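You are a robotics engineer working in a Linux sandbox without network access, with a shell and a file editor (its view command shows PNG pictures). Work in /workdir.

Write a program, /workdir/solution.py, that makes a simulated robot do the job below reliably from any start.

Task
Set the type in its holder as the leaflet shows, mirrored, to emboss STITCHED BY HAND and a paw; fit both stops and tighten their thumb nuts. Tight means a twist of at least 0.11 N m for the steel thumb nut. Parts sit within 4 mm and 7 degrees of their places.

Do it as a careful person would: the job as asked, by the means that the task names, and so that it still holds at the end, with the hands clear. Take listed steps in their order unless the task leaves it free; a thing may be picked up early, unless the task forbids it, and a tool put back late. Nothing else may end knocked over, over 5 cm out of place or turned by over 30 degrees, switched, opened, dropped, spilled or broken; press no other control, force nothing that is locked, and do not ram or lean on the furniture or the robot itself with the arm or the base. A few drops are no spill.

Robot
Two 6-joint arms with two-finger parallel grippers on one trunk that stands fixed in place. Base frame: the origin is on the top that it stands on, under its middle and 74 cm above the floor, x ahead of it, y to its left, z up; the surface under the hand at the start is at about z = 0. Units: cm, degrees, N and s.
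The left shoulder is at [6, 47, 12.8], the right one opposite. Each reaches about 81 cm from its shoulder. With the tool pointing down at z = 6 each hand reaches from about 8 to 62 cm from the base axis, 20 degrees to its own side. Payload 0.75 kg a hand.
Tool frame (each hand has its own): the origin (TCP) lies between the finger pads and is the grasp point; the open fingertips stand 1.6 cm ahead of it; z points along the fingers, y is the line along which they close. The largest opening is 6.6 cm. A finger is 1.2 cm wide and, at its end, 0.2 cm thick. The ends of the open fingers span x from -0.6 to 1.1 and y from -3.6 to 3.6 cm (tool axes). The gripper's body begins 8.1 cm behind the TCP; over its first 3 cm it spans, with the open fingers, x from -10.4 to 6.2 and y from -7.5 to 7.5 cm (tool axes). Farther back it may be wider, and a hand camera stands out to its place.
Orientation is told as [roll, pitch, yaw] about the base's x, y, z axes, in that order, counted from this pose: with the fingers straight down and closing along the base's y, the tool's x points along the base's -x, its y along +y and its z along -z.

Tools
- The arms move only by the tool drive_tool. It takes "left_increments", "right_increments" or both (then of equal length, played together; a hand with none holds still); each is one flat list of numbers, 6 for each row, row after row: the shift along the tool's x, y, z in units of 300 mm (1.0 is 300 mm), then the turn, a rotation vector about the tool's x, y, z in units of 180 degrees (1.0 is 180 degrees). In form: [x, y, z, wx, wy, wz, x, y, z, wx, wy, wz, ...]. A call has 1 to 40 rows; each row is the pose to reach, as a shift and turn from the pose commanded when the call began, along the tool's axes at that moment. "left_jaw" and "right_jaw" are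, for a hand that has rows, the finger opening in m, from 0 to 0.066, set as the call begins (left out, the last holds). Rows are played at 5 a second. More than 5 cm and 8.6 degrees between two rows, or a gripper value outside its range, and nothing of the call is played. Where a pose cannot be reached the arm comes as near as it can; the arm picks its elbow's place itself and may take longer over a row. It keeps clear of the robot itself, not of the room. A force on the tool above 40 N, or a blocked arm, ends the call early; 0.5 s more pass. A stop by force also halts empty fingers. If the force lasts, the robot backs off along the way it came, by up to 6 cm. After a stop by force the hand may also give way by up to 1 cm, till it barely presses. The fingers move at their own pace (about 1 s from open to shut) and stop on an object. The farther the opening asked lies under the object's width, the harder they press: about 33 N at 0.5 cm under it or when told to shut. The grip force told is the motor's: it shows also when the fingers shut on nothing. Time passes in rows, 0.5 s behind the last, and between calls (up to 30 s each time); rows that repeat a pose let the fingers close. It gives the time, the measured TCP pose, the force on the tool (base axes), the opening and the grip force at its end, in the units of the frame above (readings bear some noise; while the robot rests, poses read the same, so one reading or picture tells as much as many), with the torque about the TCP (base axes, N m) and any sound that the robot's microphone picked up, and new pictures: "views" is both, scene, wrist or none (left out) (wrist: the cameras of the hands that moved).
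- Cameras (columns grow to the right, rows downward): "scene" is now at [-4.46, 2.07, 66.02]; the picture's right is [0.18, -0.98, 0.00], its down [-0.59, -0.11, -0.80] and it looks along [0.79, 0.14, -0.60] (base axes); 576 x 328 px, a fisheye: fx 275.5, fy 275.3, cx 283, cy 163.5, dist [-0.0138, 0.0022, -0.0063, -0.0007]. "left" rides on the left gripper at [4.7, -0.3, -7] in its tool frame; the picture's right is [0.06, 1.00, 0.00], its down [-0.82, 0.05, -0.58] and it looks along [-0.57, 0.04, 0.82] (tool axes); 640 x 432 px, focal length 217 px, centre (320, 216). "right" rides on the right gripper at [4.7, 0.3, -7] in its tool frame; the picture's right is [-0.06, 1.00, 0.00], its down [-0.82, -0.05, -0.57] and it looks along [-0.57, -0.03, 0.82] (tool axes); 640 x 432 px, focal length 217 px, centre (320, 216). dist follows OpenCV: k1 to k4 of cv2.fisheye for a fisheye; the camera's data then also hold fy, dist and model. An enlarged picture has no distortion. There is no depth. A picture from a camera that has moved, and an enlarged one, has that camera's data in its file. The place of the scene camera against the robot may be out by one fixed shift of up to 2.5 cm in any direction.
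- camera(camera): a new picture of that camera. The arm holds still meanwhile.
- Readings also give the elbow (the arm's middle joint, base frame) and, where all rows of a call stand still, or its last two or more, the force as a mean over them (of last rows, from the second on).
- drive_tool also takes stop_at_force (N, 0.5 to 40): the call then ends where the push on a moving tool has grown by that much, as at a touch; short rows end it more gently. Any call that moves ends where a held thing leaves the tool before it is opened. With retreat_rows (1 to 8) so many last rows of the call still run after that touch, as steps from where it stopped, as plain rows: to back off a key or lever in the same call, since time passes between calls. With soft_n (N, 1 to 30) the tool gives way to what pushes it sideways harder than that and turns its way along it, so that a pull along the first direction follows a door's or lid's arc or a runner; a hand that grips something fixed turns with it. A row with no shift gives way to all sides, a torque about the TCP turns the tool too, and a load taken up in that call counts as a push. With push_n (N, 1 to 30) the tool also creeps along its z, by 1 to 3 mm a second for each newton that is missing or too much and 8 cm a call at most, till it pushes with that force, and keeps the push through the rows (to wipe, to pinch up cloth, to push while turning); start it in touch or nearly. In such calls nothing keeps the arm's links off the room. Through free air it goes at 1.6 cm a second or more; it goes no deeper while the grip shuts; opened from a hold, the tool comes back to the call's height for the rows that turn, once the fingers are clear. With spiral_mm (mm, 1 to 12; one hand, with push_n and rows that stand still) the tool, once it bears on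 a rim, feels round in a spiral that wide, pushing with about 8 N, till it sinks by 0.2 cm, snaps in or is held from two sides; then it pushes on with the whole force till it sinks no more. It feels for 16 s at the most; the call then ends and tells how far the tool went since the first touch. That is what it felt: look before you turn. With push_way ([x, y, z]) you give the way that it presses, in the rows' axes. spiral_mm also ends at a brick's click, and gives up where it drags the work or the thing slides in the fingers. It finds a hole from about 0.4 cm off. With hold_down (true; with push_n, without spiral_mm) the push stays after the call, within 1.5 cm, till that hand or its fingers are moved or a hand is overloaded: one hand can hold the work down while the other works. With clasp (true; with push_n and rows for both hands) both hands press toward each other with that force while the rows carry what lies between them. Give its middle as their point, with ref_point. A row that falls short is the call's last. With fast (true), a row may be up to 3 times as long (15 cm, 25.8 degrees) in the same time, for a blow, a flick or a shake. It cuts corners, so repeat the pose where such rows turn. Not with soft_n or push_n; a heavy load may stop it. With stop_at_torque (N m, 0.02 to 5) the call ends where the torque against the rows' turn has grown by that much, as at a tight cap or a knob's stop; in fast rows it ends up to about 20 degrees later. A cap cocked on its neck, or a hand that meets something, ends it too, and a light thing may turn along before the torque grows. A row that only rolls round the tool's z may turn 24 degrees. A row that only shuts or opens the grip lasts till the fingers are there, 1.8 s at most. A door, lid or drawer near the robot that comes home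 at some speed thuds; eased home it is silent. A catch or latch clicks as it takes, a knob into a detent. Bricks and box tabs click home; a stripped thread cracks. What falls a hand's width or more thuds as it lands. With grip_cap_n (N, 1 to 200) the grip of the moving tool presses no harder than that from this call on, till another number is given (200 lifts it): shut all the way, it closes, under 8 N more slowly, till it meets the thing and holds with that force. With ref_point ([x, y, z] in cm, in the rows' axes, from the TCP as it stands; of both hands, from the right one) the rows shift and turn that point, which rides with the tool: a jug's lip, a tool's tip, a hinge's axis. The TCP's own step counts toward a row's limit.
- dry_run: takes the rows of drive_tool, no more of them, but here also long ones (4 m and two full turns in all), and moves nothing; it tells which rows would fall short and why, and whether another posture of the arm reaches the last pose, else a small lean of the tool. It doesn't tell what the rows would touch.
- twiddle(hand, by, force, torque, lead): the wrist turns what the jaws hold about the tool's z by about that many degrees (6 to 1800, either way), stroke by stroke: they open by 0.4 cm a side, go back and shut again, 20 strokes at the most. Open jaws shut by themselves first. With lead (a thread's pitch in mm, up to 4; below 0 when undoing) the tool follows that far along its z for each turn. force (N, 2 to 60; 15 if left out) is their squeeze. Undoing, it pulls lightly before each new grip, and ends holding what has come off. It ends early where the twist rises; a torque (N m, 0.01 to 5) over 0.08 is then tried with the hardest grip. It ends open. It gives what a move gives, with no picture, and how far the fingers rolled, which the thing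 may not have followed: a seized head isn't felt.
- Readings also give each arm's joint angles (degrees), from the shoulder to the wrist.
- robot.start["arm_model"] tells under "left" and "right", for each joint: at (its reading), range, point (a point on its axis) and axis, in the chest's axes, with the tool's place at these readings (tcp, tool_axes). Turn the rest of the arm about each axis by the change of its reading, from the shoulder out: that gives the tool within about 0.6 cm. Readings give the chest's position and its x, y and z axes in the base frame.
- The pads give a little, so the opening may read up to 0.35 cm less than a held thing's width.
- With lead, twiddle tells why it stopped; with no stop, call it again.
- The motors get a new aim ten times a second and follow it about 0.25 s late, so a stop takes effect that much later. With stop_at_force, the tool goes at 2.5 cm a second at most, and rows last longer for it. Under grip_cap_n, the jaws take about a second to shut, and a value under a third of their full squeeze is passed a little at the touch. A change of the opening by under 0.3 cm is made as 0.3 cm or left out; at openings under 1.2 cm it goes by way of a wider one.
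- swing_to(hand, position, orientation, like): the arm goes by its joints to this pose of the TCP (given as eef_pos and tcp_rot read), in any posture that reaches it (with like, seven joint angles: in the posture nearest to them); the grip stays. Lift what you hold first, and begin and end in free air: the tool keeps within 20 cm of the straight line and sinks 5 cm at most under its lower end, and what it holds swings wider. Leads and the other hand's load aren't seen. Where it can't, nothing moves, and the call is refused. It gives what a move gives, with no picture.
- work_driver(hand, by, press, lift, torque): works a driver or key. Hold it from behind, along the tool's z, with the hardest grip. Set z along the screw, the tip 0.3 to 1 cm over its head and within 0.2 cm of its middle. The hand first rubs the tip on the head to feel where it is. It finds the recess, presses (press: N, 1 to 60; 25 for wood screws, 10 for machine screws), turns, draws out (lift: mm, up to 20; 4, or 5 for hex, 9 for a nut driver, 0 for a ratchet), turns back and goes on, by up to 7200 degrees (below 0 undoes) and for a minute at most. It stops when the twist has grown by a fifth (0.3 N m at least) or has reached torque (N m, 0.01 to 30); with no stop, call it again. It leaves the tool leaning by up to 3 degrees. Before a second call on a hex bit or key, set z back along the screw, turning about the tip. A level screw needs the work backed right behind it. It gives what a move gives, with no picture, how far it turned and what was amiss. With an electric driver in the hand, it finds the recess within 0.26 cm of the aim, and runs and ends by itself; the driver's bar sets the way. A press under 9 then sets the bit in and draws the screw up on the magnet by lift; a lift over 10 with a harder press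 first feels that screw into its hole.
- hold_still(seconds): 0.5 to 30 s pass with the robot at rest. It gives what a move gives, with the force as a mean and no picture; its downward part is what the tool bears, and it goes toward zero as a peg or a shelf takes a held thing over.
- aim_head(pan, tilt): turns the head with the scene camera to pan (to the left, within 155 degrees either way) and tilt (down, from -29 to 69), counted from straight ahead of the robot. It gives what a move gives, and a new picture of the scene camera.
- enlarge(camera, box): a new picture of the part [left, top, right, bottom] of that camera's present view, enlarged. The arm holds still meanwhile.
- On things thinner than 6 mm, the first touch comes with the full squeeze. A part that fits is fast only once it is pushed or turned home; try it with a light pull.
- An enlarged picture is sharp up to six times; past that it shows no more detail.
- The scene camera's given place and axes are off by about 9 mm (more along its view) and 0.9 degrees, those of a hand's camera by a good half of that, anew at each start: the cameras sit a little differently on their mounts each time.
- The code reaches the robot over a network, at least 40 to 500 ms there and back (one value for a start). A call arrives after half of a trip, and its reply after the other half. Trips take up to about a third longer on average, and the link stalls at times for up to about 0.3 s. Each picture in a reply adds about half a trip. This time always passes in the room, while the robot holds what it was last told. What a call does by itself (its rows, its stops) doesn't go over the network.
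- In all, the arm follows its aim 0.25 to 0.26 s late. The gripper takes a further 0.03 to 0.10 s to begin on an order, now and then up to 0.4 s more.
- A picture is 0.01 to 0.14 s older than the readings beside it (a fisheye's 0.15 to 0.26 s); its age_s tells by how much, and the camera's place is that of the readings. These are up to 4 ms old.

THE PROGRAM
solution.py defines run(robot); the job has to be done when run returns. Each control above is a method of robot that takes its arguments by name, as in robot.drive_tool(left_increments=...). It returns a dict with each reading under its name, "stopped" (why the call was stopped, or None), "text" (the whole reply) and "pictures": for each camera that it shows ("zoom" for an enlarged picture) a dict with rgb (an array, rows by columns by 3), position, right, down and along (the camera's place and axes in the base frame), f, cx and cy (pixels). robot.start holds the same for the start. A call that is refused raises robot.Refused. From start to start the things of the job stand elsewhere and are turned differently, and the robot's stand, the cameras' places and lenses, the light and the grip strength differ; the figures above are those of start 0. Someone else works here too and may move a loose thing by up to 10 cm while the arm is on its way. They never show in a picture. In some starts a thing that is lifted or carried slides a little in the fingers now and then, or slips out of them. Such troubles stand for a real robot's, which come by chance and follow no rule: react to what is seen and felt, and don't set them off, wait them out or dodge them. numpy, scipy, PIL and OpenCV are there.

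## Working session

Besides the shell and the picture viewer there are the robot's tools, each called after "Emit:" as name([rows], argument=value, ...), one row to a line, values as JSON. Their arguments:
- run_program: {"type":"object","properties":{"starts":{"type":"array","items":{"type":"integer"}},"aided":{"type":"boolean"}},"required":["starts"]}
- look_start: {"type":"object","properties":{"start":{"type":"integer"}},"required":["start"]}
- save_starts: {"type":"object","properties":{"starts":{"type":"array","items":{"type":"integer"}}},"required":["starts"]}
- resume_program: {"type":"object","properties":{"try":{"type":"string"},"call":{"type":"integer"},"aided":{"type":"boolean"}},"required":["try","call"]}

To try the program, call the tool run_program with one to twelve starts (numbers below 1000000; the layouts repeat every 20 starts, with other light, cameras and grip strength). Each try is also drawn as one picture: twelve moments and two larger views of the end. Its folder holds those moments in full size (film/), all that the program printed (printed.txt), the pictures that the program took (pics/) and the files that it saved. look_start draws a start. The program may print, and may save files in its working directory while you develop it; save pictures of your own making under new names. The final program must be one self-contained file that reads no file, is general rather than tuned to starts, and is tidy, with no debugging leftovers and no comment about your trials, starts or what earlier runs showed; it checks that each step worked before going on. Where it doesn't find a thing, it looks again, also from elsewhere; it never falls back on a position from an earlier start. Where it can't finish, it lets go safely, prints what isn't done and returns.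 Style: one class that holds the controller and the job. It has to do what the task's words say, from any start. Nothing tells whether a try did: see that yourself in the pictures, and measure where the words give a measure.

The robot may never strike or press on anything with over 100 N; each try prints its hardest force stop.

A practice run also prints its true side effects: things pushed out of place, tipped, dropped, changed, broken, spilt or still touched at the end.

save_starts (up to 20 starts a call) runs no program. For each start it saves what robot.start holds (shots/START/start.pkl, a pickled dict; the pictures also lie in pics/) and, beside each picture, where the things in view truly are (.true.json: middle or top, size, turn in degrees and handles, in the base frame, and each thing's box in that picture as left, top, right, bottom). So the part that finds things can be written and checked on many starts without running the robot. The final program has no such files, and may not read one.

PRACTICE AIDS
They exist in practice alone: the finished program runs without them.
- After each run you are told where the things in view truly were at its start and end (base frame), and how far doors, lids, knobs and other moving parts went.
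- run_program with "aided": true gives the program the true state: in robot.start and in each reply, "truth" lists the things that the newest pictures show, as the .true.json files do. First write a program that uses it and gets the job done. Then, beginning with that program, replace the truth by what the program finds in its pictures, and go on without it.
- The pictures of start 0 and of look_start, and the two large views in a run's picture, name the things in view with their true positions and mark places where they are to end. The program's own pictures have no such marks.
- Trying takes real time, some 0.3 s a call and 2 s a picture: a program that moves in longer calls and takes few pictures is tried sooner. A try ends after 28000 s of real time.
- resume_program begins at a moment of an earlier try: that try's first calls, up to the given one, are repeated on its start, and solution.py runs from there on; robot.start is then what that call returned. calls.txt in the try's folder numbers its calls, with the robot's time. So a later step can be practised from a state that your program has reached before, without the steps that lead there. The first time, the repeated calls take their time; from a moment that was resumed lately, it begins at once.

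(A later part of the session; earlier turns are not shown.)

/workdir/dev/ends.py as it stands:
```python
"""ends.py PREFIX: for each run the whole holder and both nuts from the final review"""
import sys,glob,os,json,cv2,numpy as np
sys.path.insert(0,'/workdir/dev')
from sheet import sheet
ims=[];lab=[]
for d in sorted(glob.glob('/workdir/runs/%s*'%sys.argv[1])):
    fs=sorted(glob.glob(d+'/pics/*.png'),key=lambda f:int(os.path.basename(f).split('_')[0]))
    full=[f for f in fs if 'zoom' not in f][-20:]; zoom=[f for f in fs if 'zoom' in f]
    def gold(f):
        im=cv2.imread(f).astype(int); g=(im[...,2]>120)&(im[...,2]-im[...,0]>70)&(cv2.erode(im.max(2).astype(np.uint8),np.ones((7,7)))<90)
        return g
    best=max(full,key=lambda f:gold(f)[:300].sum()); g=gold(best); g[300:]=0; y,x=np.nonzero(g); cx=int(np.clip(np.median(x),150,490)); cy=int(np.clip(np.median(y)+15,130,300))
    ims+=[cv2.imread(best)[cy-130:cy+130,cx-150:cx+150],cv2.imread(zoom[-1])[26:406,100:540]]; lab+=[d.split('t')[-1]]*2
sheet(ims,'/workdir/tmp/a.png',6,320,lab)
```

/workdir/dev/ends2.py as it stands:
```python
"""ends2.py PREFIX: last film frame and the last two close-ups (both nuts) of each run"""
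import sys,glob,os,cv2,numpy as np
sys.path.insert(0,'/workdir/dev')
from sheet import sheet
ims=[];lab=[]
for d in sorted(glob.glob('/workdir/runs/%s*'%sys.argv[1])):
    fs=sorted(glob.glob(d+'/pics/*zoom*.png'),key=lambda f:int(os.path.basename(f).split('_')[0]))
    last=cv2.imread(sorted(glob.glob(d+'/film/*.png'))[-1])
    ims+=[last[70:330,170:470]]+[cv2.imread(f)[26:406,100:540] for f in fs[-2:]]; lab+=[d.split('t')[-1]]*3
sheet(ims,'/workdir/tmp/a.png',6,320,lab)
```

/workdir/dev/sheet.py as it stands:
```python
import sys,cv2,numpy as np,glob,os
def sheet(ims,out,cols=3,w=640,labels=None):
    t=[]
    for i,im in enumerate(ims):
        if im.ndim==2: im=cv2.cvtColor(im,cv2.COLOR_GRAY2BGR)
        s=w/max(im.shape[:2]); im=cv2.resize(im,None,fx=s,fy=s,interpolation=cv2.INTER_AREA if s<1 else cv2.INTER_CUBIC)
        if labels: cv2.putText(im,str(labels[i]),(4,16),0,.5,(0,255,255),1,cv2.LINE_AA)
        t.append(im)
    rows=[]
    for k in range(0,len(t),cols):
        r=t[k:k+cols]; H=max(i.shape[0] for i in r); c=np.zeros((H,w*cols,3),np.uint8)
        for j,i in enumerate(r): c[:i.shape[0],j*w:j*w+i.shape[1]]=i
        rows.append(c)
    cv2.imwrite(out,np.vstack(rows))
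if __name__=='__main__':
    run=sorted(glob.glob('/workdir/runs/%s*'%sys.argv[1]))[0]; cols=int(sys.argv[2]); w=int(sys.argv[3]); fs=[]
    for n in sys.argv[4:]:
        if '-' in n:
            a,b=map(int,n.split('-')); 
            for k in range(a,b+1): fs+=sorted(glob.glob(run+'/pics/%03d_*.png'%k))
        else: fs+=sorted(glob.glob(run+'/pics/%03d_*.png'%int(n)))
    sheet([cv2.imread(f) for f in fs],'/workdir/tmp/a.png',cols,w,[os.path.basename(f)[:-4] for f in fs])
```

Emit:
run_program(starts=[1023,1024,1025,1026,1027,1029,1030,1031,1041,1048,1032,1033])

```text
start 1023: the program ran to its end; ended at 2042 s after 1671 calls; force stops 0; side effects: none; picture: runs/028_start1023/film.png
truly, at the start (base frame, cm): type holder middle [36.7, -7.7, 1.4], turned 105.0 degrees; letter s block middle [45.7, -39.1, 2.0], turned -74.0 degrees; letter t block middle [42.5, 12.1, 2.0], turned -166.0 degrees; letter i block middle [30.2, -26.2, 2.0], turned 21.0 degrees; letter t block middle [33.4, 5.8, 0.8], turned -79.0 degrees; letter c block middle [39.5, 25.8, 2.0], turned 73.0 degrees; letter h block middle [39.8, -18.3, 1.0], turned 11.0 degrees; letter e block middle [28.9, 34.8, 1.0], turned -23.0 degrees; letter d block middle [26.1, -25.4, 2.0], turned 60.0 degrees; letter b block middle [37.9, -34.3, 2.0], turned -115.0 degrees; space block middle [30.9, 15.5, 1.7], turned -16.0 degrees; letter h block middle [38.5, -48.7, 1.0], turned -169.0 degrees; letter a block middle [34.3, -35.9, 2.0], turned -96.0 degrees; letter n block middle [28.6, 19.7, 2.0], turned 72.0 degrees; letter d block middle [31.5, -31.3, 2.0], turned -139.0 degrees; paw block middle [42.9, 8.0, 2.0], turned 49.0 degrees
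truly, at the end (base frame, cm): type holder middle [36.4, -7.7, 1.4], turned 103.0 degrees; letter s block middle [32.6, -0.9, 2.0], turned 103.0 degrees; letter t block middle [32.9, -2.4, 2.0], turned 103.0 degrees; letter i block middle [33.2, -3.6, 2.0], turned -77.0 degrees; letter t block middle [33.5, -4.8, 2.0], turned 103.0 degrees; letter c block middle [33.8, -6.3, 2.0], turned 103.0 degrees; letter h block middle [34.1, -7.9, 2.0], turned 103.0 degrees; letter e block middle [34.5, -9.4, 2.0], turned 103.0 degrees; letter d block middle [34.8, -10.8, 2.0], turned 103.0 degrees; letter b block middle [36.8, 0.1, 2.0], turned 103.0 degrees; letter y block middle [37.2, -1.3, 2.0], turned 103.0 degrees; space block middle [37.4, -2.4, 1.7], turned 103.0 degrees; letter h block middle [37.6, -3.6, 2.0], turned 103.0 degrees; letter a block middle [38.1, -5.2, 2.0], turned 103.0 degrees; letter n block middle [38.4, -6.7, 2.0], turned -77.0 degrees; letter d block middle [38.8, -8.3, 2.0], turned 103.0 degrees
Setback: stopped in row 3 (right hand): the held thing left the tool; the commanded pose is now the measured one
Setback: stopped in row 3 (left hand): the held thing left the tool; the commanded pose is now the measured one
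Setback: stopped in row 6 (right hand): the held thing left the tool; the commanded pose is now the measured one
The type is set and both nuts are tight.
The nuts took 0.176 and 0.193 N m.

start 1024: the program ran to its end; ended at 1749 s after 1446 calls; force stops 0; side effects: none; picture: runs/028_start1024/film.png
truly, at the start (base frame, cm): type holder middle [32.5, -2.0, 1.4], turned -90.0 degrees; letter s block middle [27.3, -29.7, 2.0], turned -82.0 degrees; letter t block middle [26.8, 24.8, 2.0], turned 121.0 degrees; letter i block middle [38.7, -30.7, 2.0], turned 125.0 degrees; letter t block middle [29.9, 33.8, 2.0], turned -83.0 degrees; letter c block middle [27.8, 29.6, 2.0], turned 91.0 degrees; letter h block middle [37.7, -36.4, 2.0], turned -79.0 degrees; letter e block middle [44.6, 21.1, 2.0], turned -177.0 degrees; letter d block middle [30.2, -25.1, 2.0], turned 126.0 degrees; letter b block middle [47.0, -27.9, 0.7], turned 168.0 degrees; letter y block middle [35.1, 24.6, 2.0], turned -98.0 degrees; space block middle [43.8, 17.1, 1.7], turned -32.0 degrees; letter h block middle [29.0, -41.0, 2.0], turned -14.0 degrees; letter a block middle [37.5, -20.5, 2.0], turned -134.0 degrees; letter n block middle [30.4, 13.0, 2.0], turned 109.0 degrees; letter d block middle [36.0, -40.2, 2.0], turned 154.0 degrees
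truly, at the end (base frame, cm): type holder middle [32.4, -1.9, 1.4], turned -90.0 degrees; letter s block middle [34.7, -9.3, 2.0], turned -90.0 degrees; letter t block middle [34.7, -5.3, 2.0], turned -90.0 degrees; letter i block middle [34.7, -6.6, 2.0], turned 90.0 degrees; letter t block middle [34.7, -7.8, 2.0], turned -90.0 degrees; letter c block middle [34.7, -3.8, 2.0], turned -90.0 degrees; letter h block middle [34.6, -2.2, 2.0], turned -90.0 degrees; letter e block middle [34.6, -0.7, 2.0], turned -90.0 degrees; letter d block middle [30.2, -0.8, 2.0], turned -90.0 degrees; letter b block middle [30.2, -9.4, 2.0], turned -90.0 degrees; letter y block middle [30.2, -8.0, 2.0], turned -90.0 degrees; space block middle [30.3, -6.8, 1.7], turned 90.0 degrees; letter h block middle [30.2, -5.6, 2.0], turned -90.0 degrees; letter a block middle [30.2, -4.0, 2.0], turned -90.0 degrees; letter n block middle [30.2, -2.4, 2.0], turned 90.0 degrees; letter d block middle [34.6, 0.8, 2.0], turned -90.0 degrees
Setback: stopped in row 3 (left hand): the held thing left the tool; the commanded pose is now the measured one
The type is set and both nuts are tight.
The nuts took 0.176 and 0.231 N m.

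start 1025: the program ran to its end; ended at 1831 s after 1654 calls; force stops 0; side effects: none; picture: runs/028_start1025/film.png
truly, at the start (base frame, cm): type holder middle [31.8, 0.1, 1.4], turned 39.0 degrees; letter s block middle [45.1, -29.5, 2.0], turned -90.0 degrees; letter t block middle [38.4, 13.3, 2.0], turned 171.0 degrees; letter i block middle [31.0, -36.8, 2.0], turned 49.0 degrees; letter t block middle [35.1, 36.1, 2.0], turned -99.0 degrees; letter c block middle [45.5, 14.4, 2.0], turned 40.0 degrees; letter h block middle [41.5, -24.8, 2.0], turned 117.0 degrees; letter e block middle [40.1, 22.0, 2.0], turned -122.0 degrees; letter d block middle [28.7, -43.4, 1.0], turned 20.0 degrees; letter b block middle [37.9, -19.3, 2.0], turned 149.0 degrees; letter y block middle [40.4, 28.0, 2.0], turned 164.0 degrees; space block middle [42.2, 36.0, 1.7], turned 97.0 degrees; letter h block middle [34.2, -33.3, 2.0], turned 101.0 degrees; letter a block middle [24.4, -13.8, 0.8], turned -65.0 degrees; letter n block middle [26.8, 36.5, 2.0], turned 96.0 degrees; letter d block middle [30.7, -23.9, 2.0], turned -63.0 degrees
truly, at the end (base frame, cm): type holder middle [31.8, -0.1, 1.4], turned 39.0 degrees; letter s block middle [36.2, 6.3, 2.0], turned 39.0 degrees; letter t block middle [33.1, 3.8, 2.0], turned 39.0 degrees; letter i block middle [34.1, 4.6, 2.0], turned -141.0 degrees; letter t block middle [35.1, 5.3, 2.0], turned 39.0 degrees; letter c block middle [31.9, 2.8, 2.0], turned 39.0 degrees; letter h block middle [36.1, 0.5, 2.0], turned 39.0 degrees; letter e block middle [29.5, 0.9, 2.0], turned 39.0 degrees; letter d block middle [32.3, -2.5, 2.0], turned 39.0 degrees; letter b block middle [39.0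, 2.9, 2.0], turned 39.0 degrees; letter y block middle [37.9, 2.0, 2.0], turned 39.0 degrees; space block middle [37.0, 1.2, 1.7], turned 39.0 degrees; letter h block middle [30.7, 1.8, 2.0], turned 39.0 degrees; letter a block middle [34.8, -0.5, 2.0], turned 39.0 degrees; letter n block middle [33.6, -1.5, 2.0], turned -141.0 degrees; letter d block middle [28.3, -0.1, 2.0], turned 39.0 degrees
Setback: the S is not where it was
Setback: stopped in row 3 (left hand): the held thing left the tool; the commanded pose is now the measured one
Setback: stopped in row 20 (right hand): the held thing left the tool; the commanded pose is now the measured one
Setback: stopped in row 4 (right hand): the held thing left the tool; the commanded pose is now the measured one
The type is set and both nuts are tight.
The nuts took 0.168 and 0.172 N m.

start 1026: the program ran to its end; ended at 1493 s after 1278 calls; force stops 0; side effects: none; picture: runs/028_start1026/film.png
truly, at the start (base frame, cm): type holder middle [31.4, 0.8, 1.4], turned -13.0 degrees; letter s block middle [40.1, -15.0, 2.0], turned -61.0 degrees; letter t block middle [38.1, 16.3, 2.0], turned -94.0 degrees; letter i block middle [27.1, -26.9, 2.0], turned 158.0 degrees; letter t block middle [36.7, 36.9, 2.0], turned 122.0 degrees; letter c block middle [41.1, 12.1, 2.0], turned 130.0 degrees; letter h block middle [41.2, -25.9, 2.0], turned -34.0 degrees; letter e block middle [31.6, 32.7, 2.0], turned 163.0 degrees; letter d block middle [41.0, -38.5, 2.0], turned 110.0 degrees; letter b block middle [31.5, -32.1, 2.0], turned 125.0 degrees; letter y block middle [39.4, 32.7, 2.0], turned 11.0 degrees; space block middle [33.7, 12.4, 1.7], turned -132.0 degrees; letter h block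 middle [36.2, -42.5, 1.0], turned -172.0 degrees; letter a block middle [35.9, -36.1, 2.0], turned 140.0 degrees; letter n block middle [38.3, 26.9, 2.0], turned -176.0 degrees; letter d block middle [32.7, -15.6, 2.0], turned 137.0 degrees
truly, at the end (base frame, cm): type holder middle [31.3, 1.2, 1.4], turned -15.0 degrees; letter s block middle [39.1, 1.4, 2.0], turned -15.0 degrees; letter t block middle [35.2, 2.5, 2.0], turned -15.0 degrees; letter i block middle [36.4, 2.2, 2.0], turned 165.0 degrees; letter t block middle [37.6, 1.9, 2.0], turned -15.0 degrees; letter c block middle [33.7, 2.9, 2.0], turned -15.0 degrees; letter h block middle [32.2, 3.3, 2.0], turned -15.0 degrees; letter e block middle [30.7, 3.7, 2.0], turned -15.0 degrees; letter d block middle [29.7, -0.6, 2.0], turned -15.0 degrees; letter b block middle [38.0, -2.8, 2.0], turned -15.0 degrees; letter y block middle [36.6, -2.5, 2.0], turned -15.0 degrees; space block middle [35.5, -2.1, 1.7], turned 165.0 degrees; letter h block middle [34.3, -1.8, 2.0], turned -15.0 degrees; letter a block middle [32.8, -1.4, 2.0], turned -15.0 degrees; letter n block middle [31.2, -1.0, 2.0], turned 165.0 degrees; letter d block middle [29.3, 4.1, 2.0], turned -15.0 degrees
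The type is set and both nuts are tight.
The nuts took 0.231 and 0.188 N m.

start 1027: the program ran to its end; ended at 1383 s after 1435 calls; force stops 0; side effects: none; picture: runs/028_start1027/film.png
truly, at the start (base frame, cm): type holder middle [37.4, -3.2, 1.4], turned -90.0 degrees; letter s block middle [45.7, -23.9, 2.0], turned -173.0 degrees; letter t block middle [28.5, 13.8, 2.0], turned 164.0 degrees; letter i block middle [41.9, -31.4, 2.0], turned -123.0 degrees; letter t block middle [26.8, 30.4, 2.0], turned -59.0 degrees; letter c block middle [45.4, 38.8, 0.8], turned -19.0 degrees; letter h block middle [31.6, -38.2, 2.0], turned -66.0 degrees; letter e block middle [31.7, 21.1, 2.0], turned 111.0 degrees; letter d block middle [38.2, -40.3, 2.0], turned 132.0 degrees; letter b block middle [34.8, -34.4, 2.0], turned 155.0 degrees; letter y block middle [35.9, 21.1, 2.0], turned 0.0 degrees; space block middle [32.6, 30.0, 1.7], turned -1.0 degrees; letter h block middle [26.6, -16.7, 2.0], turned -127.0 degrees; letter a block middle [37.6, -16.9, 2.0], turned -48.0 degrees; letter n block middle [27.6, 34.7, 2.0], turned -156.0 degrees; letter d block middle [29.7, -27.0, 2.0], turned -169.0 degrees
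truly, at the end (base frame, cm): type holder middle [36.8, -3.4, 1.4], turned -88.0 degrees; letter s block middle [39.3, -10.7, 2.0], turned -88.0 degrees; letter t block middle [39.1, -6.7, 2.0], turned -88.0 degrees; letter i block middle [39.2, -8.0, 2.0], turned -88.0 degrees; letter t block middle [39.2, -9.2, 2.0], turned -88.0 degrees; letter c block middle [39.1, -5.2, 2.0], turned -88.0 degrees; letter h block middle [34.8, -7.1, 2.0], turned -88.0 degrees; letter e block middle [39.0, -2.1, 2.0], turned -88.0 degrees; letter d block middle [34.6, -2.3, 2.0], turned -88.0 degrees; letter b block middle [34.8, -10.9, 2.0], turned -88.0 degrees; letter y block middle [34.8, -9.5, 2.0], turned -88.0 degrees; space block middle [34.8, -8.3, 1.7], turned 92.0 degrees; letter h block middle [39.0, -3.6, 2.0], turned -88.0 degrees; letter a block middle [34.7, -5.5, 2.0], turned -88.0 degrees; letter n block middle [34.6, -3.9, 2.0], turned -88.0 degrees; letter d block middle [38.9, -0.6, 2.0], turned -88.0 degrees
Setback: the E is not where it was
The type is set and both nuts are tight.
The nuts took 0.175 and 0.228 N m.

start 1029: the program ran to its end; ended at 2226 s after 1548 calls; force stops 0; side effects: none; picture: runs/028_start1029/film.png
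truly, at the start (base frame, cm): type holder middle [36.6, -1.1, 1.4], turned -149.0 degrees; letter s block middle [45.3, -27.6, 2.0], turned -165.0 degrees; letter t block middle [35.2, 26.3, 2.0], turned -81.0 degrees; letter i block middle [41.8, -32.1, 2.0], turned 178.0 degrees; letter t block middle [26.7, 12.6, 2.0], turned 86.0 degrees; letter c block middle [41.2, 11.8, 2.0], turned -87.0 degrees; letter h block middle [39.3, -40.5, 2.0], turned -74.0 degrees; letter e block middle [47.4, 32.6, 0.7], turned 82.0 degrees; letter d block middle [40.1, -28.2, 2.0], turned 139.0 degrees; letter b block middle [40.0, -19.0, 2.0], turned 87.0 degrees; letter y block middle [30.5, 17.5, 2.0], turned -17.0 degrees; space block middle [37.5, 12.9, 1.7], turned 171.0 degrees; letter h block middle [46.0, -32.8, 2.0], turned -18.0 degrees; letter a block middle [48.6, -39.2, 1.0], turned 67.0 degrees; letter n block middle [32.9, 9.7, 1.0], turned 14.0 degrees; letter d block middle [35.4, -14.8, 1.0], turned -170.0 degrees
truly, at the end (base frame, cm): type holder middle [35.5, 1.2, 1.4], turned -140.0 degrees; letter s block middle [31.2, -5.3, 2.0], turned -140.0 degrees; letter t block middle [34.3, -2.7, 2.0], turned -140.0 degrees; letter i block middle [33.3, -3.5, 2.0], turned -140.0 degrees; letter t block middle [32.4, -4.3, 2.0], turned -140.0 degrees; letter c block middle [35.5, -1.7, 2.0], turned -140.0 degrees; letter h block middle [31.2, 0.5, 2.0], turned -140.0 degrees; letter e block middle [37.8, 0.3, 2.0], turned -140.0 degrees; letter d block middle [38.9, 1.3, 2.0], turned -139.0 degrees; letter b block middle [28.3, -1.9, 2.0], turned -140.0 degrees; letter y block middle [29.4, -1.0, 2.0], turned -140.0 degrees; space block middle [30.3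, -0.3, 1.7], turned -140.0 degrees; letter h block middle [36.7, -0.7, 2.0], turned -140.0 degrees; letter a block middle [32.4, 1.6, 2.0], turned -140.0 degrees; letter n block middle [33.7, 2.5, 2.0], turned -140.0 degrees; letter d block middle [34.9, 3.6, 2.0], turned -140.0 degrees
Setback: the fingers did not close on the stop
The type is set and both nuts are tight.
The nuts took 0.169 and 0.161 N m.

start 1030: the program ran to its end; ended at 1457 s after 1441 calls; force stops 0; side effects: none; picture: runs/028_start1030/film.png
truly, at the start (base frame, cm): type holder middle [37.5, 3.4, 1.4], turned 176.0 degrees; letter s block middle [47.2, -43.3, 0.8], turned 27.0 degrees; letter t block middle [36.0, 25.2, 2.0], turned -163.0 degrees; letter i block middle [27.2, -23.4, 2.0], turned -163.0 degrees; letter t block middle [37.2, 36.1, 2.0], turned -112.0 degrees; letter c block middle [31.6, 16.2, 2.0], turned -70.0 degrees; letter h block middle [31.2, -40.5, 2.0], turned -106.0 degrees; letter e block middle [42.2, 39.2, 0.7], turned 99.0 degrees; letter d block middle [26.9, -17.6, 2.0], turned 66.0 degrees; letter b block middle [38.7, -30.1, 2.0], turned -50.0 degrees; letter y block middle [32.7, 32.7, 2.0], turned 45.0 degrees; space block middle [26.6, 36.5, 1.7], turned 175.0 degrees; letter h block middle [30.8, -34.0, 2.0], turned -10.0 degrees; letter a block middle [36.9, -38.2, 2.0], turned -9.0 degrees; letter n block middle [48.7, 22.2, 1.0], turned 88.0 degrees; letter d block middle [44.2, -31.9, 2.0], turned -11.0 degrees
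truly, at the end (base frame, cm): type holder middle [35.2, 6.2, 1.4], turned -168.0 degrees; letter s block middle [28.4, 2.5, 2.0], turned -168.0 degrees; letter t block middle [32.3, 3.3, 2.0], turned -168.0 degrees; letter c block middle [33.8, 3.7, 2.0], turned -168.0 degrees; letter e block middle [36.9, 4.3, 2.0], turned -168.0 degrees; letter d block middle [38.4, 4.6, 2.0], turned -168.0 degrees; letter b block middle [27.4, 6.8, 2.0], turned -168.0 degrees; letter y block middle [28.9, 7.1, 2.0], turned -168.0 degrees; letter h block middle [35.4, 4.0, 2.0], turned -168.0 degrees; letter a block middle [32.7, 7.9, 2.0], turned -168.0 degrees; letter d block middle [35.9, 8.6, 2.0], turned -168.0 degrees; paw block middle [37.4, 9.0, 2.0], turned -168.0 degrees; blue line stop middle [41.5, 5.3, 1.3], turned -168.0 degrees; blue line stop middle [40.5, 9.6, 1.3], turned -168.0 degrees; steel thumb nut middle [42.7, 5.5, 2.3], turned 52.0 degrees; steel thumb nut middle [41.8, 9.9, 2.3], turned -44.0 degrees
The type is set and both nuts are tight.
The nuts took 0.151 and 0.141 N m.

start 1031: the program ran to its end; ended at 2391 s after 1628 calls; force stops 0; side effects: none; picture: runs/028_start1031/film.png
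truly, at the start (base frame, cm): type holder middle [33.5, -3.1, 1.4], turned 35.0 degrees; letter s block middle [26.1, -35.2, 2.0], turned 134.0 degrees; letter t block middle [39.8, 25.0, 2.0], turned 134.0 degrees; letter i block middle [44.5, -35.3, 2.0], turned -122.0 degrees; letter t block middle [28.6, 27.3, 2.0], turned 28.0 degrees; letter c block middle [34.4, 39.8, 1.0], turned -11.0 degrees; letter h block middle [41.2, -21.9, 2.0], turned 44.0 degrees; letter e block middle [37.3, 40.0, 0.7], turned 173.0 degrees; letter d block middle [35.8, -15.7, 0.8], turned -20.0 degrees; letter b block middle [31.2, -28.4, 2.0], turned -22.0 degrees; letter y block middle [35.3, 25.5, 2.0], turned 90.0 degrees; space block middle [27.1, 20.7, 1.7], turned -57.0 degrees; letter h block middle [31.4, -16.0, 0.8], turned -130.0 degrees; letter a block middle [47.4, -43.4, 0.8], turned 115.0 degrees; letter n block middle [43.2, 18.6, 2.0], turned -116.0 degrees; letter d block middle [38.0, -41.8, 2.0], turned -29.0 degrees
truly, at the end (base frame, cm): type holder middle [33.5, -3.9, 1.4], turned 33.0 degrees; letter s block middle [38.6, 1.9, 2.0], turned 33.0 degrees; letter t block middle [37.3, 1.1, 2.0], turned 33.0 degrees; letter i block middle [36.2, 0.4, 2.0], turned 33.0 degrees; letter t block middle [35.2, -0.2, 2.0], turned 33.0 degrees; letter c block middle [33.9, -1.0, 2.0], turned 33.0 degrees; letter h block middle [32.5, -1.9, 2.0], turned 33.0 degrees; letter e block middle [31.2, -2.7, 2.0], turned 33.0 degrees; letter d block middle [33.7, -6.4, 2.0], turned 33.0 degrees; letter b block middle [41.0, -1.8, 2.0], turned 32.0 degrees; letter y block middle [39.7, -2.5, 2.0], turned 33.0 degrees; space block middle [38.8, -3.2, 1.7], turned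 -147.0 degrees; letter h block middle [37.8, -3.8, 2.0], turned 33.0 degrees; letter a block middle [36.4, -4.6, 2.0], turned 33.0 degrees; letter n block middle [35.1, -5.5, 2.0], turned 33.0 degrees; letter d block middle [30.0, -3.6, 2.0], turned 33.0 degrees
Setback: stopped in row 3 (right hand): the held thing left the tool; the commanded pose is now the measured one
Setback: stopped in row 10 (left hand): the held thing left the tool; the commanded pose is now the measured one
The type is set and both nuts are tight.
The nuts took 0.196 and 0.213 N m.

start 1041: the program ran to its end; ended at 1789 s after 1608 calls; force stops 0; side effects: none; picture: runs/028_start1041/film.png
truly, at the start (base frame, cm): type holder middle [34.5, 7.9, 1.4], turned -177.0 degrees; letter s block middle [42.8, -25.6, 2.0], turned -51.0 degrees; letter t block middle [30.2, 35.2, 2.0], turned -87.0 degrees; letter i block middle [42.9, -17.3, 2.0], turned 84.0 degrees; letter t block middle [31.5, 44.0, 0.8], turned -17.0 degrees; letter c block middle [36.2, 36.7, 2.0], turned -153.0 degrees; letter h block middle [47.3, -38.5, 0.8], turned 7.0 degrees; letter e block middle [27.7, 29.8, 2.0], turned 107.0 degrees; letter d block middle [29.2, -36.9, 2.0], turned -6.0 degrees; letter b block middle [31.4, -9.5, 0.7], turned -166.0 degrees; letter y block middle [34.2, 18.0, 2.0], turned 146.0 degrees; letter h block middle [32.6, -31.7, 2.0], turned 62.0 degrees; letter a block middle [30.1, -19.4, 2.0], turned -165.0 degrees; letter n block middle [27.1, 17.7, 2.0], turned 124.0 degrees; letter d block middle [26.0, -15.2, 2.0], turned -16.0 degrees; paw block middle [47.3, 22.0, 0.8], turned 105.0 degrees
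truly, at the end (base frame, cm): type holder middle [34.0, 8.7, 1.4], turned -172.0 degrees; letter s block middle [26.9, 5.6, 2.0], turned -172.0 degrees; letter h block middle [30.0, 10.4, 2.0], turned -172.0 degrees; letter e block middle [35.5, 6.7, 2.0], turned -173.0 degrees; letter d block middle [37.0, 6.9, 2.0], turned -173.0 degrees; letter b block middle [26.3, 9.9, 2.0], turned -173.0 degrees; letter d block middle [34.8, 11.1, 2.0], turned -172.0 degrees; paw block middle [36.5, 11.3, 2.0], turned -172.0 degrees; blue line stop middle [40.1, 7.4, 1.3], turned -173.0 degrees; blue line stop middle [39.5, 11.8, 1.3], turned -172.0 degrees; steel thumb nut middle [41.4, 7.5, 2.3], turned 32.0 degrees; steel thumb nut middle [40.8, 11.9, 2.3], turned 79.0 degrees; first type board middle [32.5, 29.5, 0.4], turned -90.0 degrees; second type board middle [32.8, -24.3, 0.4], turned -88.0 degrees
Setback: stopped in row 3 (left hand): the held thing left the tool; the commanded pose is now the measured one
The type is set and both nuts are tight.
The nuts took 0.165 and 0.189 N m.

start 1048: the program ran to its end; ended at 2901 s after 2089 calls; force stops 0; side effects: none; picture: runs/028_start1048/film.png
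truly, at the start (base frame, cm): type holder middle [34.8, 5.6, 1.4], turned -4.0 degrees; letter s block middle [40.4, -32.4, 2.0], turned 12.0 degrees; letter t block middle [41.2, 30.9, 2.0], turned -176.0 degrees; letter i block middle [33.4, -13.2, 0.5], turned -97.0 degrees; letter t block middle [40.4, 37.7, 2.0], turned 150.0 degrees; letter c block middle [34.5, 26.8, 2.0], turned -79.0 degrees; letter h block middle [28.3, -38.8, 2.0], turned 180.0 degrees; letter e block middle [26.1, 16.9, 2.0], turned -29.0 degrees; letter d block middle [36.8, -34.7, 2.0], turned -40.0 degrees; letter b block middle [29.5, -14.6, 0.7], turned 70.0 degrees; letter y block middle [38.9, 25.1, 2.0], turned 71.0 degrees; space block middle [29.6, 19.7, 1.7], turned 145.0 degrees; letter h block middle [49.0, -29.7, 1.0], turned -75.0 degrees; letter a block middle [43.7, -39.3, 2.0], turned -89.0 degrees; letter n block middle [29.9, 23.4, 2.0], turned -77.0 degrees; letter d block middle [39.7, -21.9, 2.0], turned -169.0 degrees
truly, at the end (base frame, cm): type holder middle [35.2, 5.9, 1.4], turned -10.0 degrees; letter s block middle [42.9, 6.8, 2.0], turned -10.0 degrees; letter t block middle [39.0, 7.5, 2.0], turned -10.0 degrees; letter i block middle [40.2, 7.3, 2.0], turned -10.0 degrees; letter t block middle [41.4, 7.1, 2.0], turned -10.0 degrees; letter c block middle [37.4, 7.7, 2.0], turned -10.0 degrees; letter h block middle [38.5, 3.1, 2.0], turned -10.0 degrees; letter e block middle [34.4, 8.3, 2.0], turned -10.0 degrees; letter d block middle [32.9, 8.6, 2.0], turned -10.0 degrees; letter b block middle [42.2, 2.5, 2.0], turned -10.0 degrees; letter y block middle [40.8, 2.7, 2.0], turned -10.0 degrees; space block middle [39.7, 2.9, 1.7], turned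 -10.0 degrees; letter h block middle [35.9, 8.1, 2.0], turned -10.0 degrees; letter a block middle [36.9, 3.4, 2.0], turned -10.0 degrees; letter n block middle [35.3, 3.7, 2.0], turned 170.0 degrees; letter d block middle [33.8, 4.0, 2.0], turned -10.0 degrees
Setback: the I is not where it was
Setback: stopped in row 3 (right hand): the held thing left the tool; the commanded pose is now the measured one
Setback: the I is not where it was
Setback: stopped in row 3 (right hand): the held thing left the tool; the commanded pose is now the measured one
Setback: stopped in row 8 (right hand): the held thing left the tool; the commanded pose is now the measured one
Setback: the H is not where it was
Setback: the D is not where it was
Setback: the H is not where it was
Setback: the nut does not catch on its stud
The type is set and both nuts are tight.
The nuts took 0.144 and 0.177 N m.

start 1032: the program ran to its end; ended at 1833 s after 1419 calls; force stops 0; side effects: none; picture: runs/028_start1032/film.png
truly, at the start (base frame, cm): type holder middle [32.5, -2.0, 1.4], turned -90.0 degrees; letter s block middle [26.2, -25.1, 2.0], turned 2.0 degrees; letter t block middle [49.3, 29.6, 1.0], turned -76.0 degrees; letter i block middle [43.4, -31.6, 2.0], turned -129.0 degrees; letter t block middle [32.5, 35.1, 2.0], turned -1.0 degrees; letter c block middle [32.1, 30.9, 2.0], turned -114.0 degrees; letter h block middle [33.7, -18.5, 2.0], turned -48.0 degrees; letter e block middle [30.4, 18.9, 2.0], turned -45.0 degrees; letter d block middle [32.0, -35.6, 2.0], turned -136.0 degrees; letter b block middle [46.5, -36.5, 1.0], turned -104.0 degrees; letter y block middle [47.2, 18.0, 0.8], turned 91.0 degrees; space block middle [44.0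, 12.8, 1.7], turned -80.0 degrees; letter h block middle [41.9, -24.2, 2.0], turned -161.0 degrees; letter a block middle [38.0, -41.2, 2.0], turned -54.0 degrees; letter n block middle [30.1, 23.5, 2.0], turned 73.0 degrees; letter d block middle [40.2, -21.0, 2.0], turned 100.0 degrees
truly, at the end (base frame, cm): type holder middle [32.3, -1.8, 1.4], turned -89.0 degrees; letter s block middle [34.6, -9.3, 2.0], turned -89.0 degrees; letter t block middle [34.5, -5.3, 2.0], turned -89.0 degrees; letter i block middle [34.6, -6.5, 2.0], turned -89.0 degrees; letter t block middle [34.6, -7.8, 2.0], turned -89.0 degrees; letter c block middle [34.5, -3.7, 2.0], turned -89.0 degrees; letter h block middle [30.2, -5.6, 2.0], turned -89.0 degrees; letter e block middle [34.5, -0.6, 2.0], turned -89.0 degrees; letter d block middle [34.5, 0.9, 2.0], turned -89.0 degrees; letter b block middle [30.2, -9.4, 2.0], turned -89.0 degrees; letter y block middle [30.2, -7.9, 2.0], turned -89.0 degrees; space block middle [30.2, -6.8, 1.7], turned 91.0 degrees; letter h block middle [34.5, -2.1, 2.0], turned -89.0 degrees; letter a block middle [30.2, -4.0, 2.0], turned -89.0 degrees; letter n block middle [30.1, -2.4, 2.0], turned 91.0 degrees; letter d block middle [30.1, -0.8, 2.0], turned -89.0 degrees
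The type is set and both nuts are tight.
The nuts took 0.202 and 0.196 N m.

start 1033: the program ran to its end; ended at 1579 s after 1340 calls; force stops 0; side effects: none; picture: runs/028_start1033/film.png
truly, at the start (base frame, cm): type holder middle [31.2, -4.1, 1.4], turned -139.0 degrees; letter s block middle [44.1, -36.1, 0.8], turned 178.0 degrees; letter t block middle [27.4, 39.0, 0.8], turned 93.0 degrees; letter i block middle [34.0, -41.7, 2.0], turned -39.0 degrees; letter t block middle [32.2, 36.8, 2.0], turned -153.0 degrees; letter c block middle [39.1, 24.5, 2.0], turned -13.0 degrees; letter h block middle [38.3, -28.5, 2.0], turned 170.0 degrees; letter e block middle [45.5, 19.3, 2.0], turned -149.0 degrees; letter d block middle [39.2, -39.3, 2.0], turned 145.0 degrees; letter b block middle [43.0, -30.4, 2.0], turned 159.0 degrees; letter y block middle [43.1, 13.3, 2.0], turned -128.0 degrees; space block middle [29.1, 33.0, 1.7], turned -91.0 degrees; letter h block middle [28.9, -17.7, 2.0], turned 47.0 degrees; letter a block middle [27.5, -30.5, 2.0], turned 47.0 degrees; letter n block middle [34.5, 17.2, 2.0], turned 64.0 degrees; letter d block middle [47.0, -36.0, 1.2], turned -176.0 degrees
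truly, at the end (base frame, cm): type holder middle [31.0, -3.8, 1.4], turned -137.0 degrees; letter s block middle [26.9, -10.4, 2.0], turned -137.0 degrees; letter t block middle [28.0, -9.4, 2.0], turned -137.0 degrees; letter i block middle [29.0, -8.6, 2.0], turned 43.0 degrees; letter t block middle [29.9, -7.7, 2.0], turned -137.0 degrees; letter c block middle [31.0, -6.7, 2.0], turned -137.0 degrees; letter h block middle [26.7, -4.7, 2.0], turned -137.0 degrees; letter e block middle [33.3, -4.6, 2.0], turned -138.0 degrees; letter d block middle [30.3, -1.5, 2.0], turned -137.0 degrees; letter b block middle [23.9, -7.2, 2.0], turned -137.0 degrees; letter y block middle [25.0, -6.3, 2.0], turned -137.0 degrees; space block middle [25.9, -5.5, 1.7], turned -137.0 degrees; letter h block middle [32.2, -5.6, 2.0], turned -137.0 degrees; letter a block middle [27.9, -3.6, 2.0], turned -137.0 degrees; letter n block middle [29.1, -2.5, 2.0], turned 43.0 degrees; letter d block middle [34.4, -3.6, 2.0], turned -138.0 degrees
The type is set and both nuts are tight.
The nuts took 0.192 and 0.179 N m.
```

```bash
cd /workdir && cp solution.py tmp/solution_028.py
python dev/ends.py 028_ && cp tmp/a.png tmp/b.png && python dev/ends2.py 028_; grep -c "left the tool" runs/02[78]_*/printed.txt
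```

```text
runs/027_start1012/printed.txt:0
runs/027_start1013/printed.txt:0
runs/027_start1014/printed.txt:0
runs/027_start1015/printed.txt:0
runs/027_start1016/printed.txt:3
runs/027_start1017/printed.txt:0
runs/027_start1018/printed.txt:6
runs/027_start1019/printed.txt:5
runs/027_start1020/printed.txt:0
runs/027_start1021/printed.txt:0
runs/027_start1022/printed.txt:0
runs/027_start1028/printed.txt:1
runs/028_start1023/printed.txt:3
runs/028_start1024/printed.txt:1
runs/028_start1025/printed.txt:3
runs/028_start1026/printed.txt:0
runs/028_start1027/printed.txt:0
runs/028_start1029/printed.txt:0
runs/028_start1030/printed.txt:0
runs/028_start1031/printed.txt:2
runs/028_start1032/printed.txt:0
runs/028_start1033/printed.txt:0
runs/028_start1041/printed.txt:1
runs/028_start1048/printed.txt:3
```

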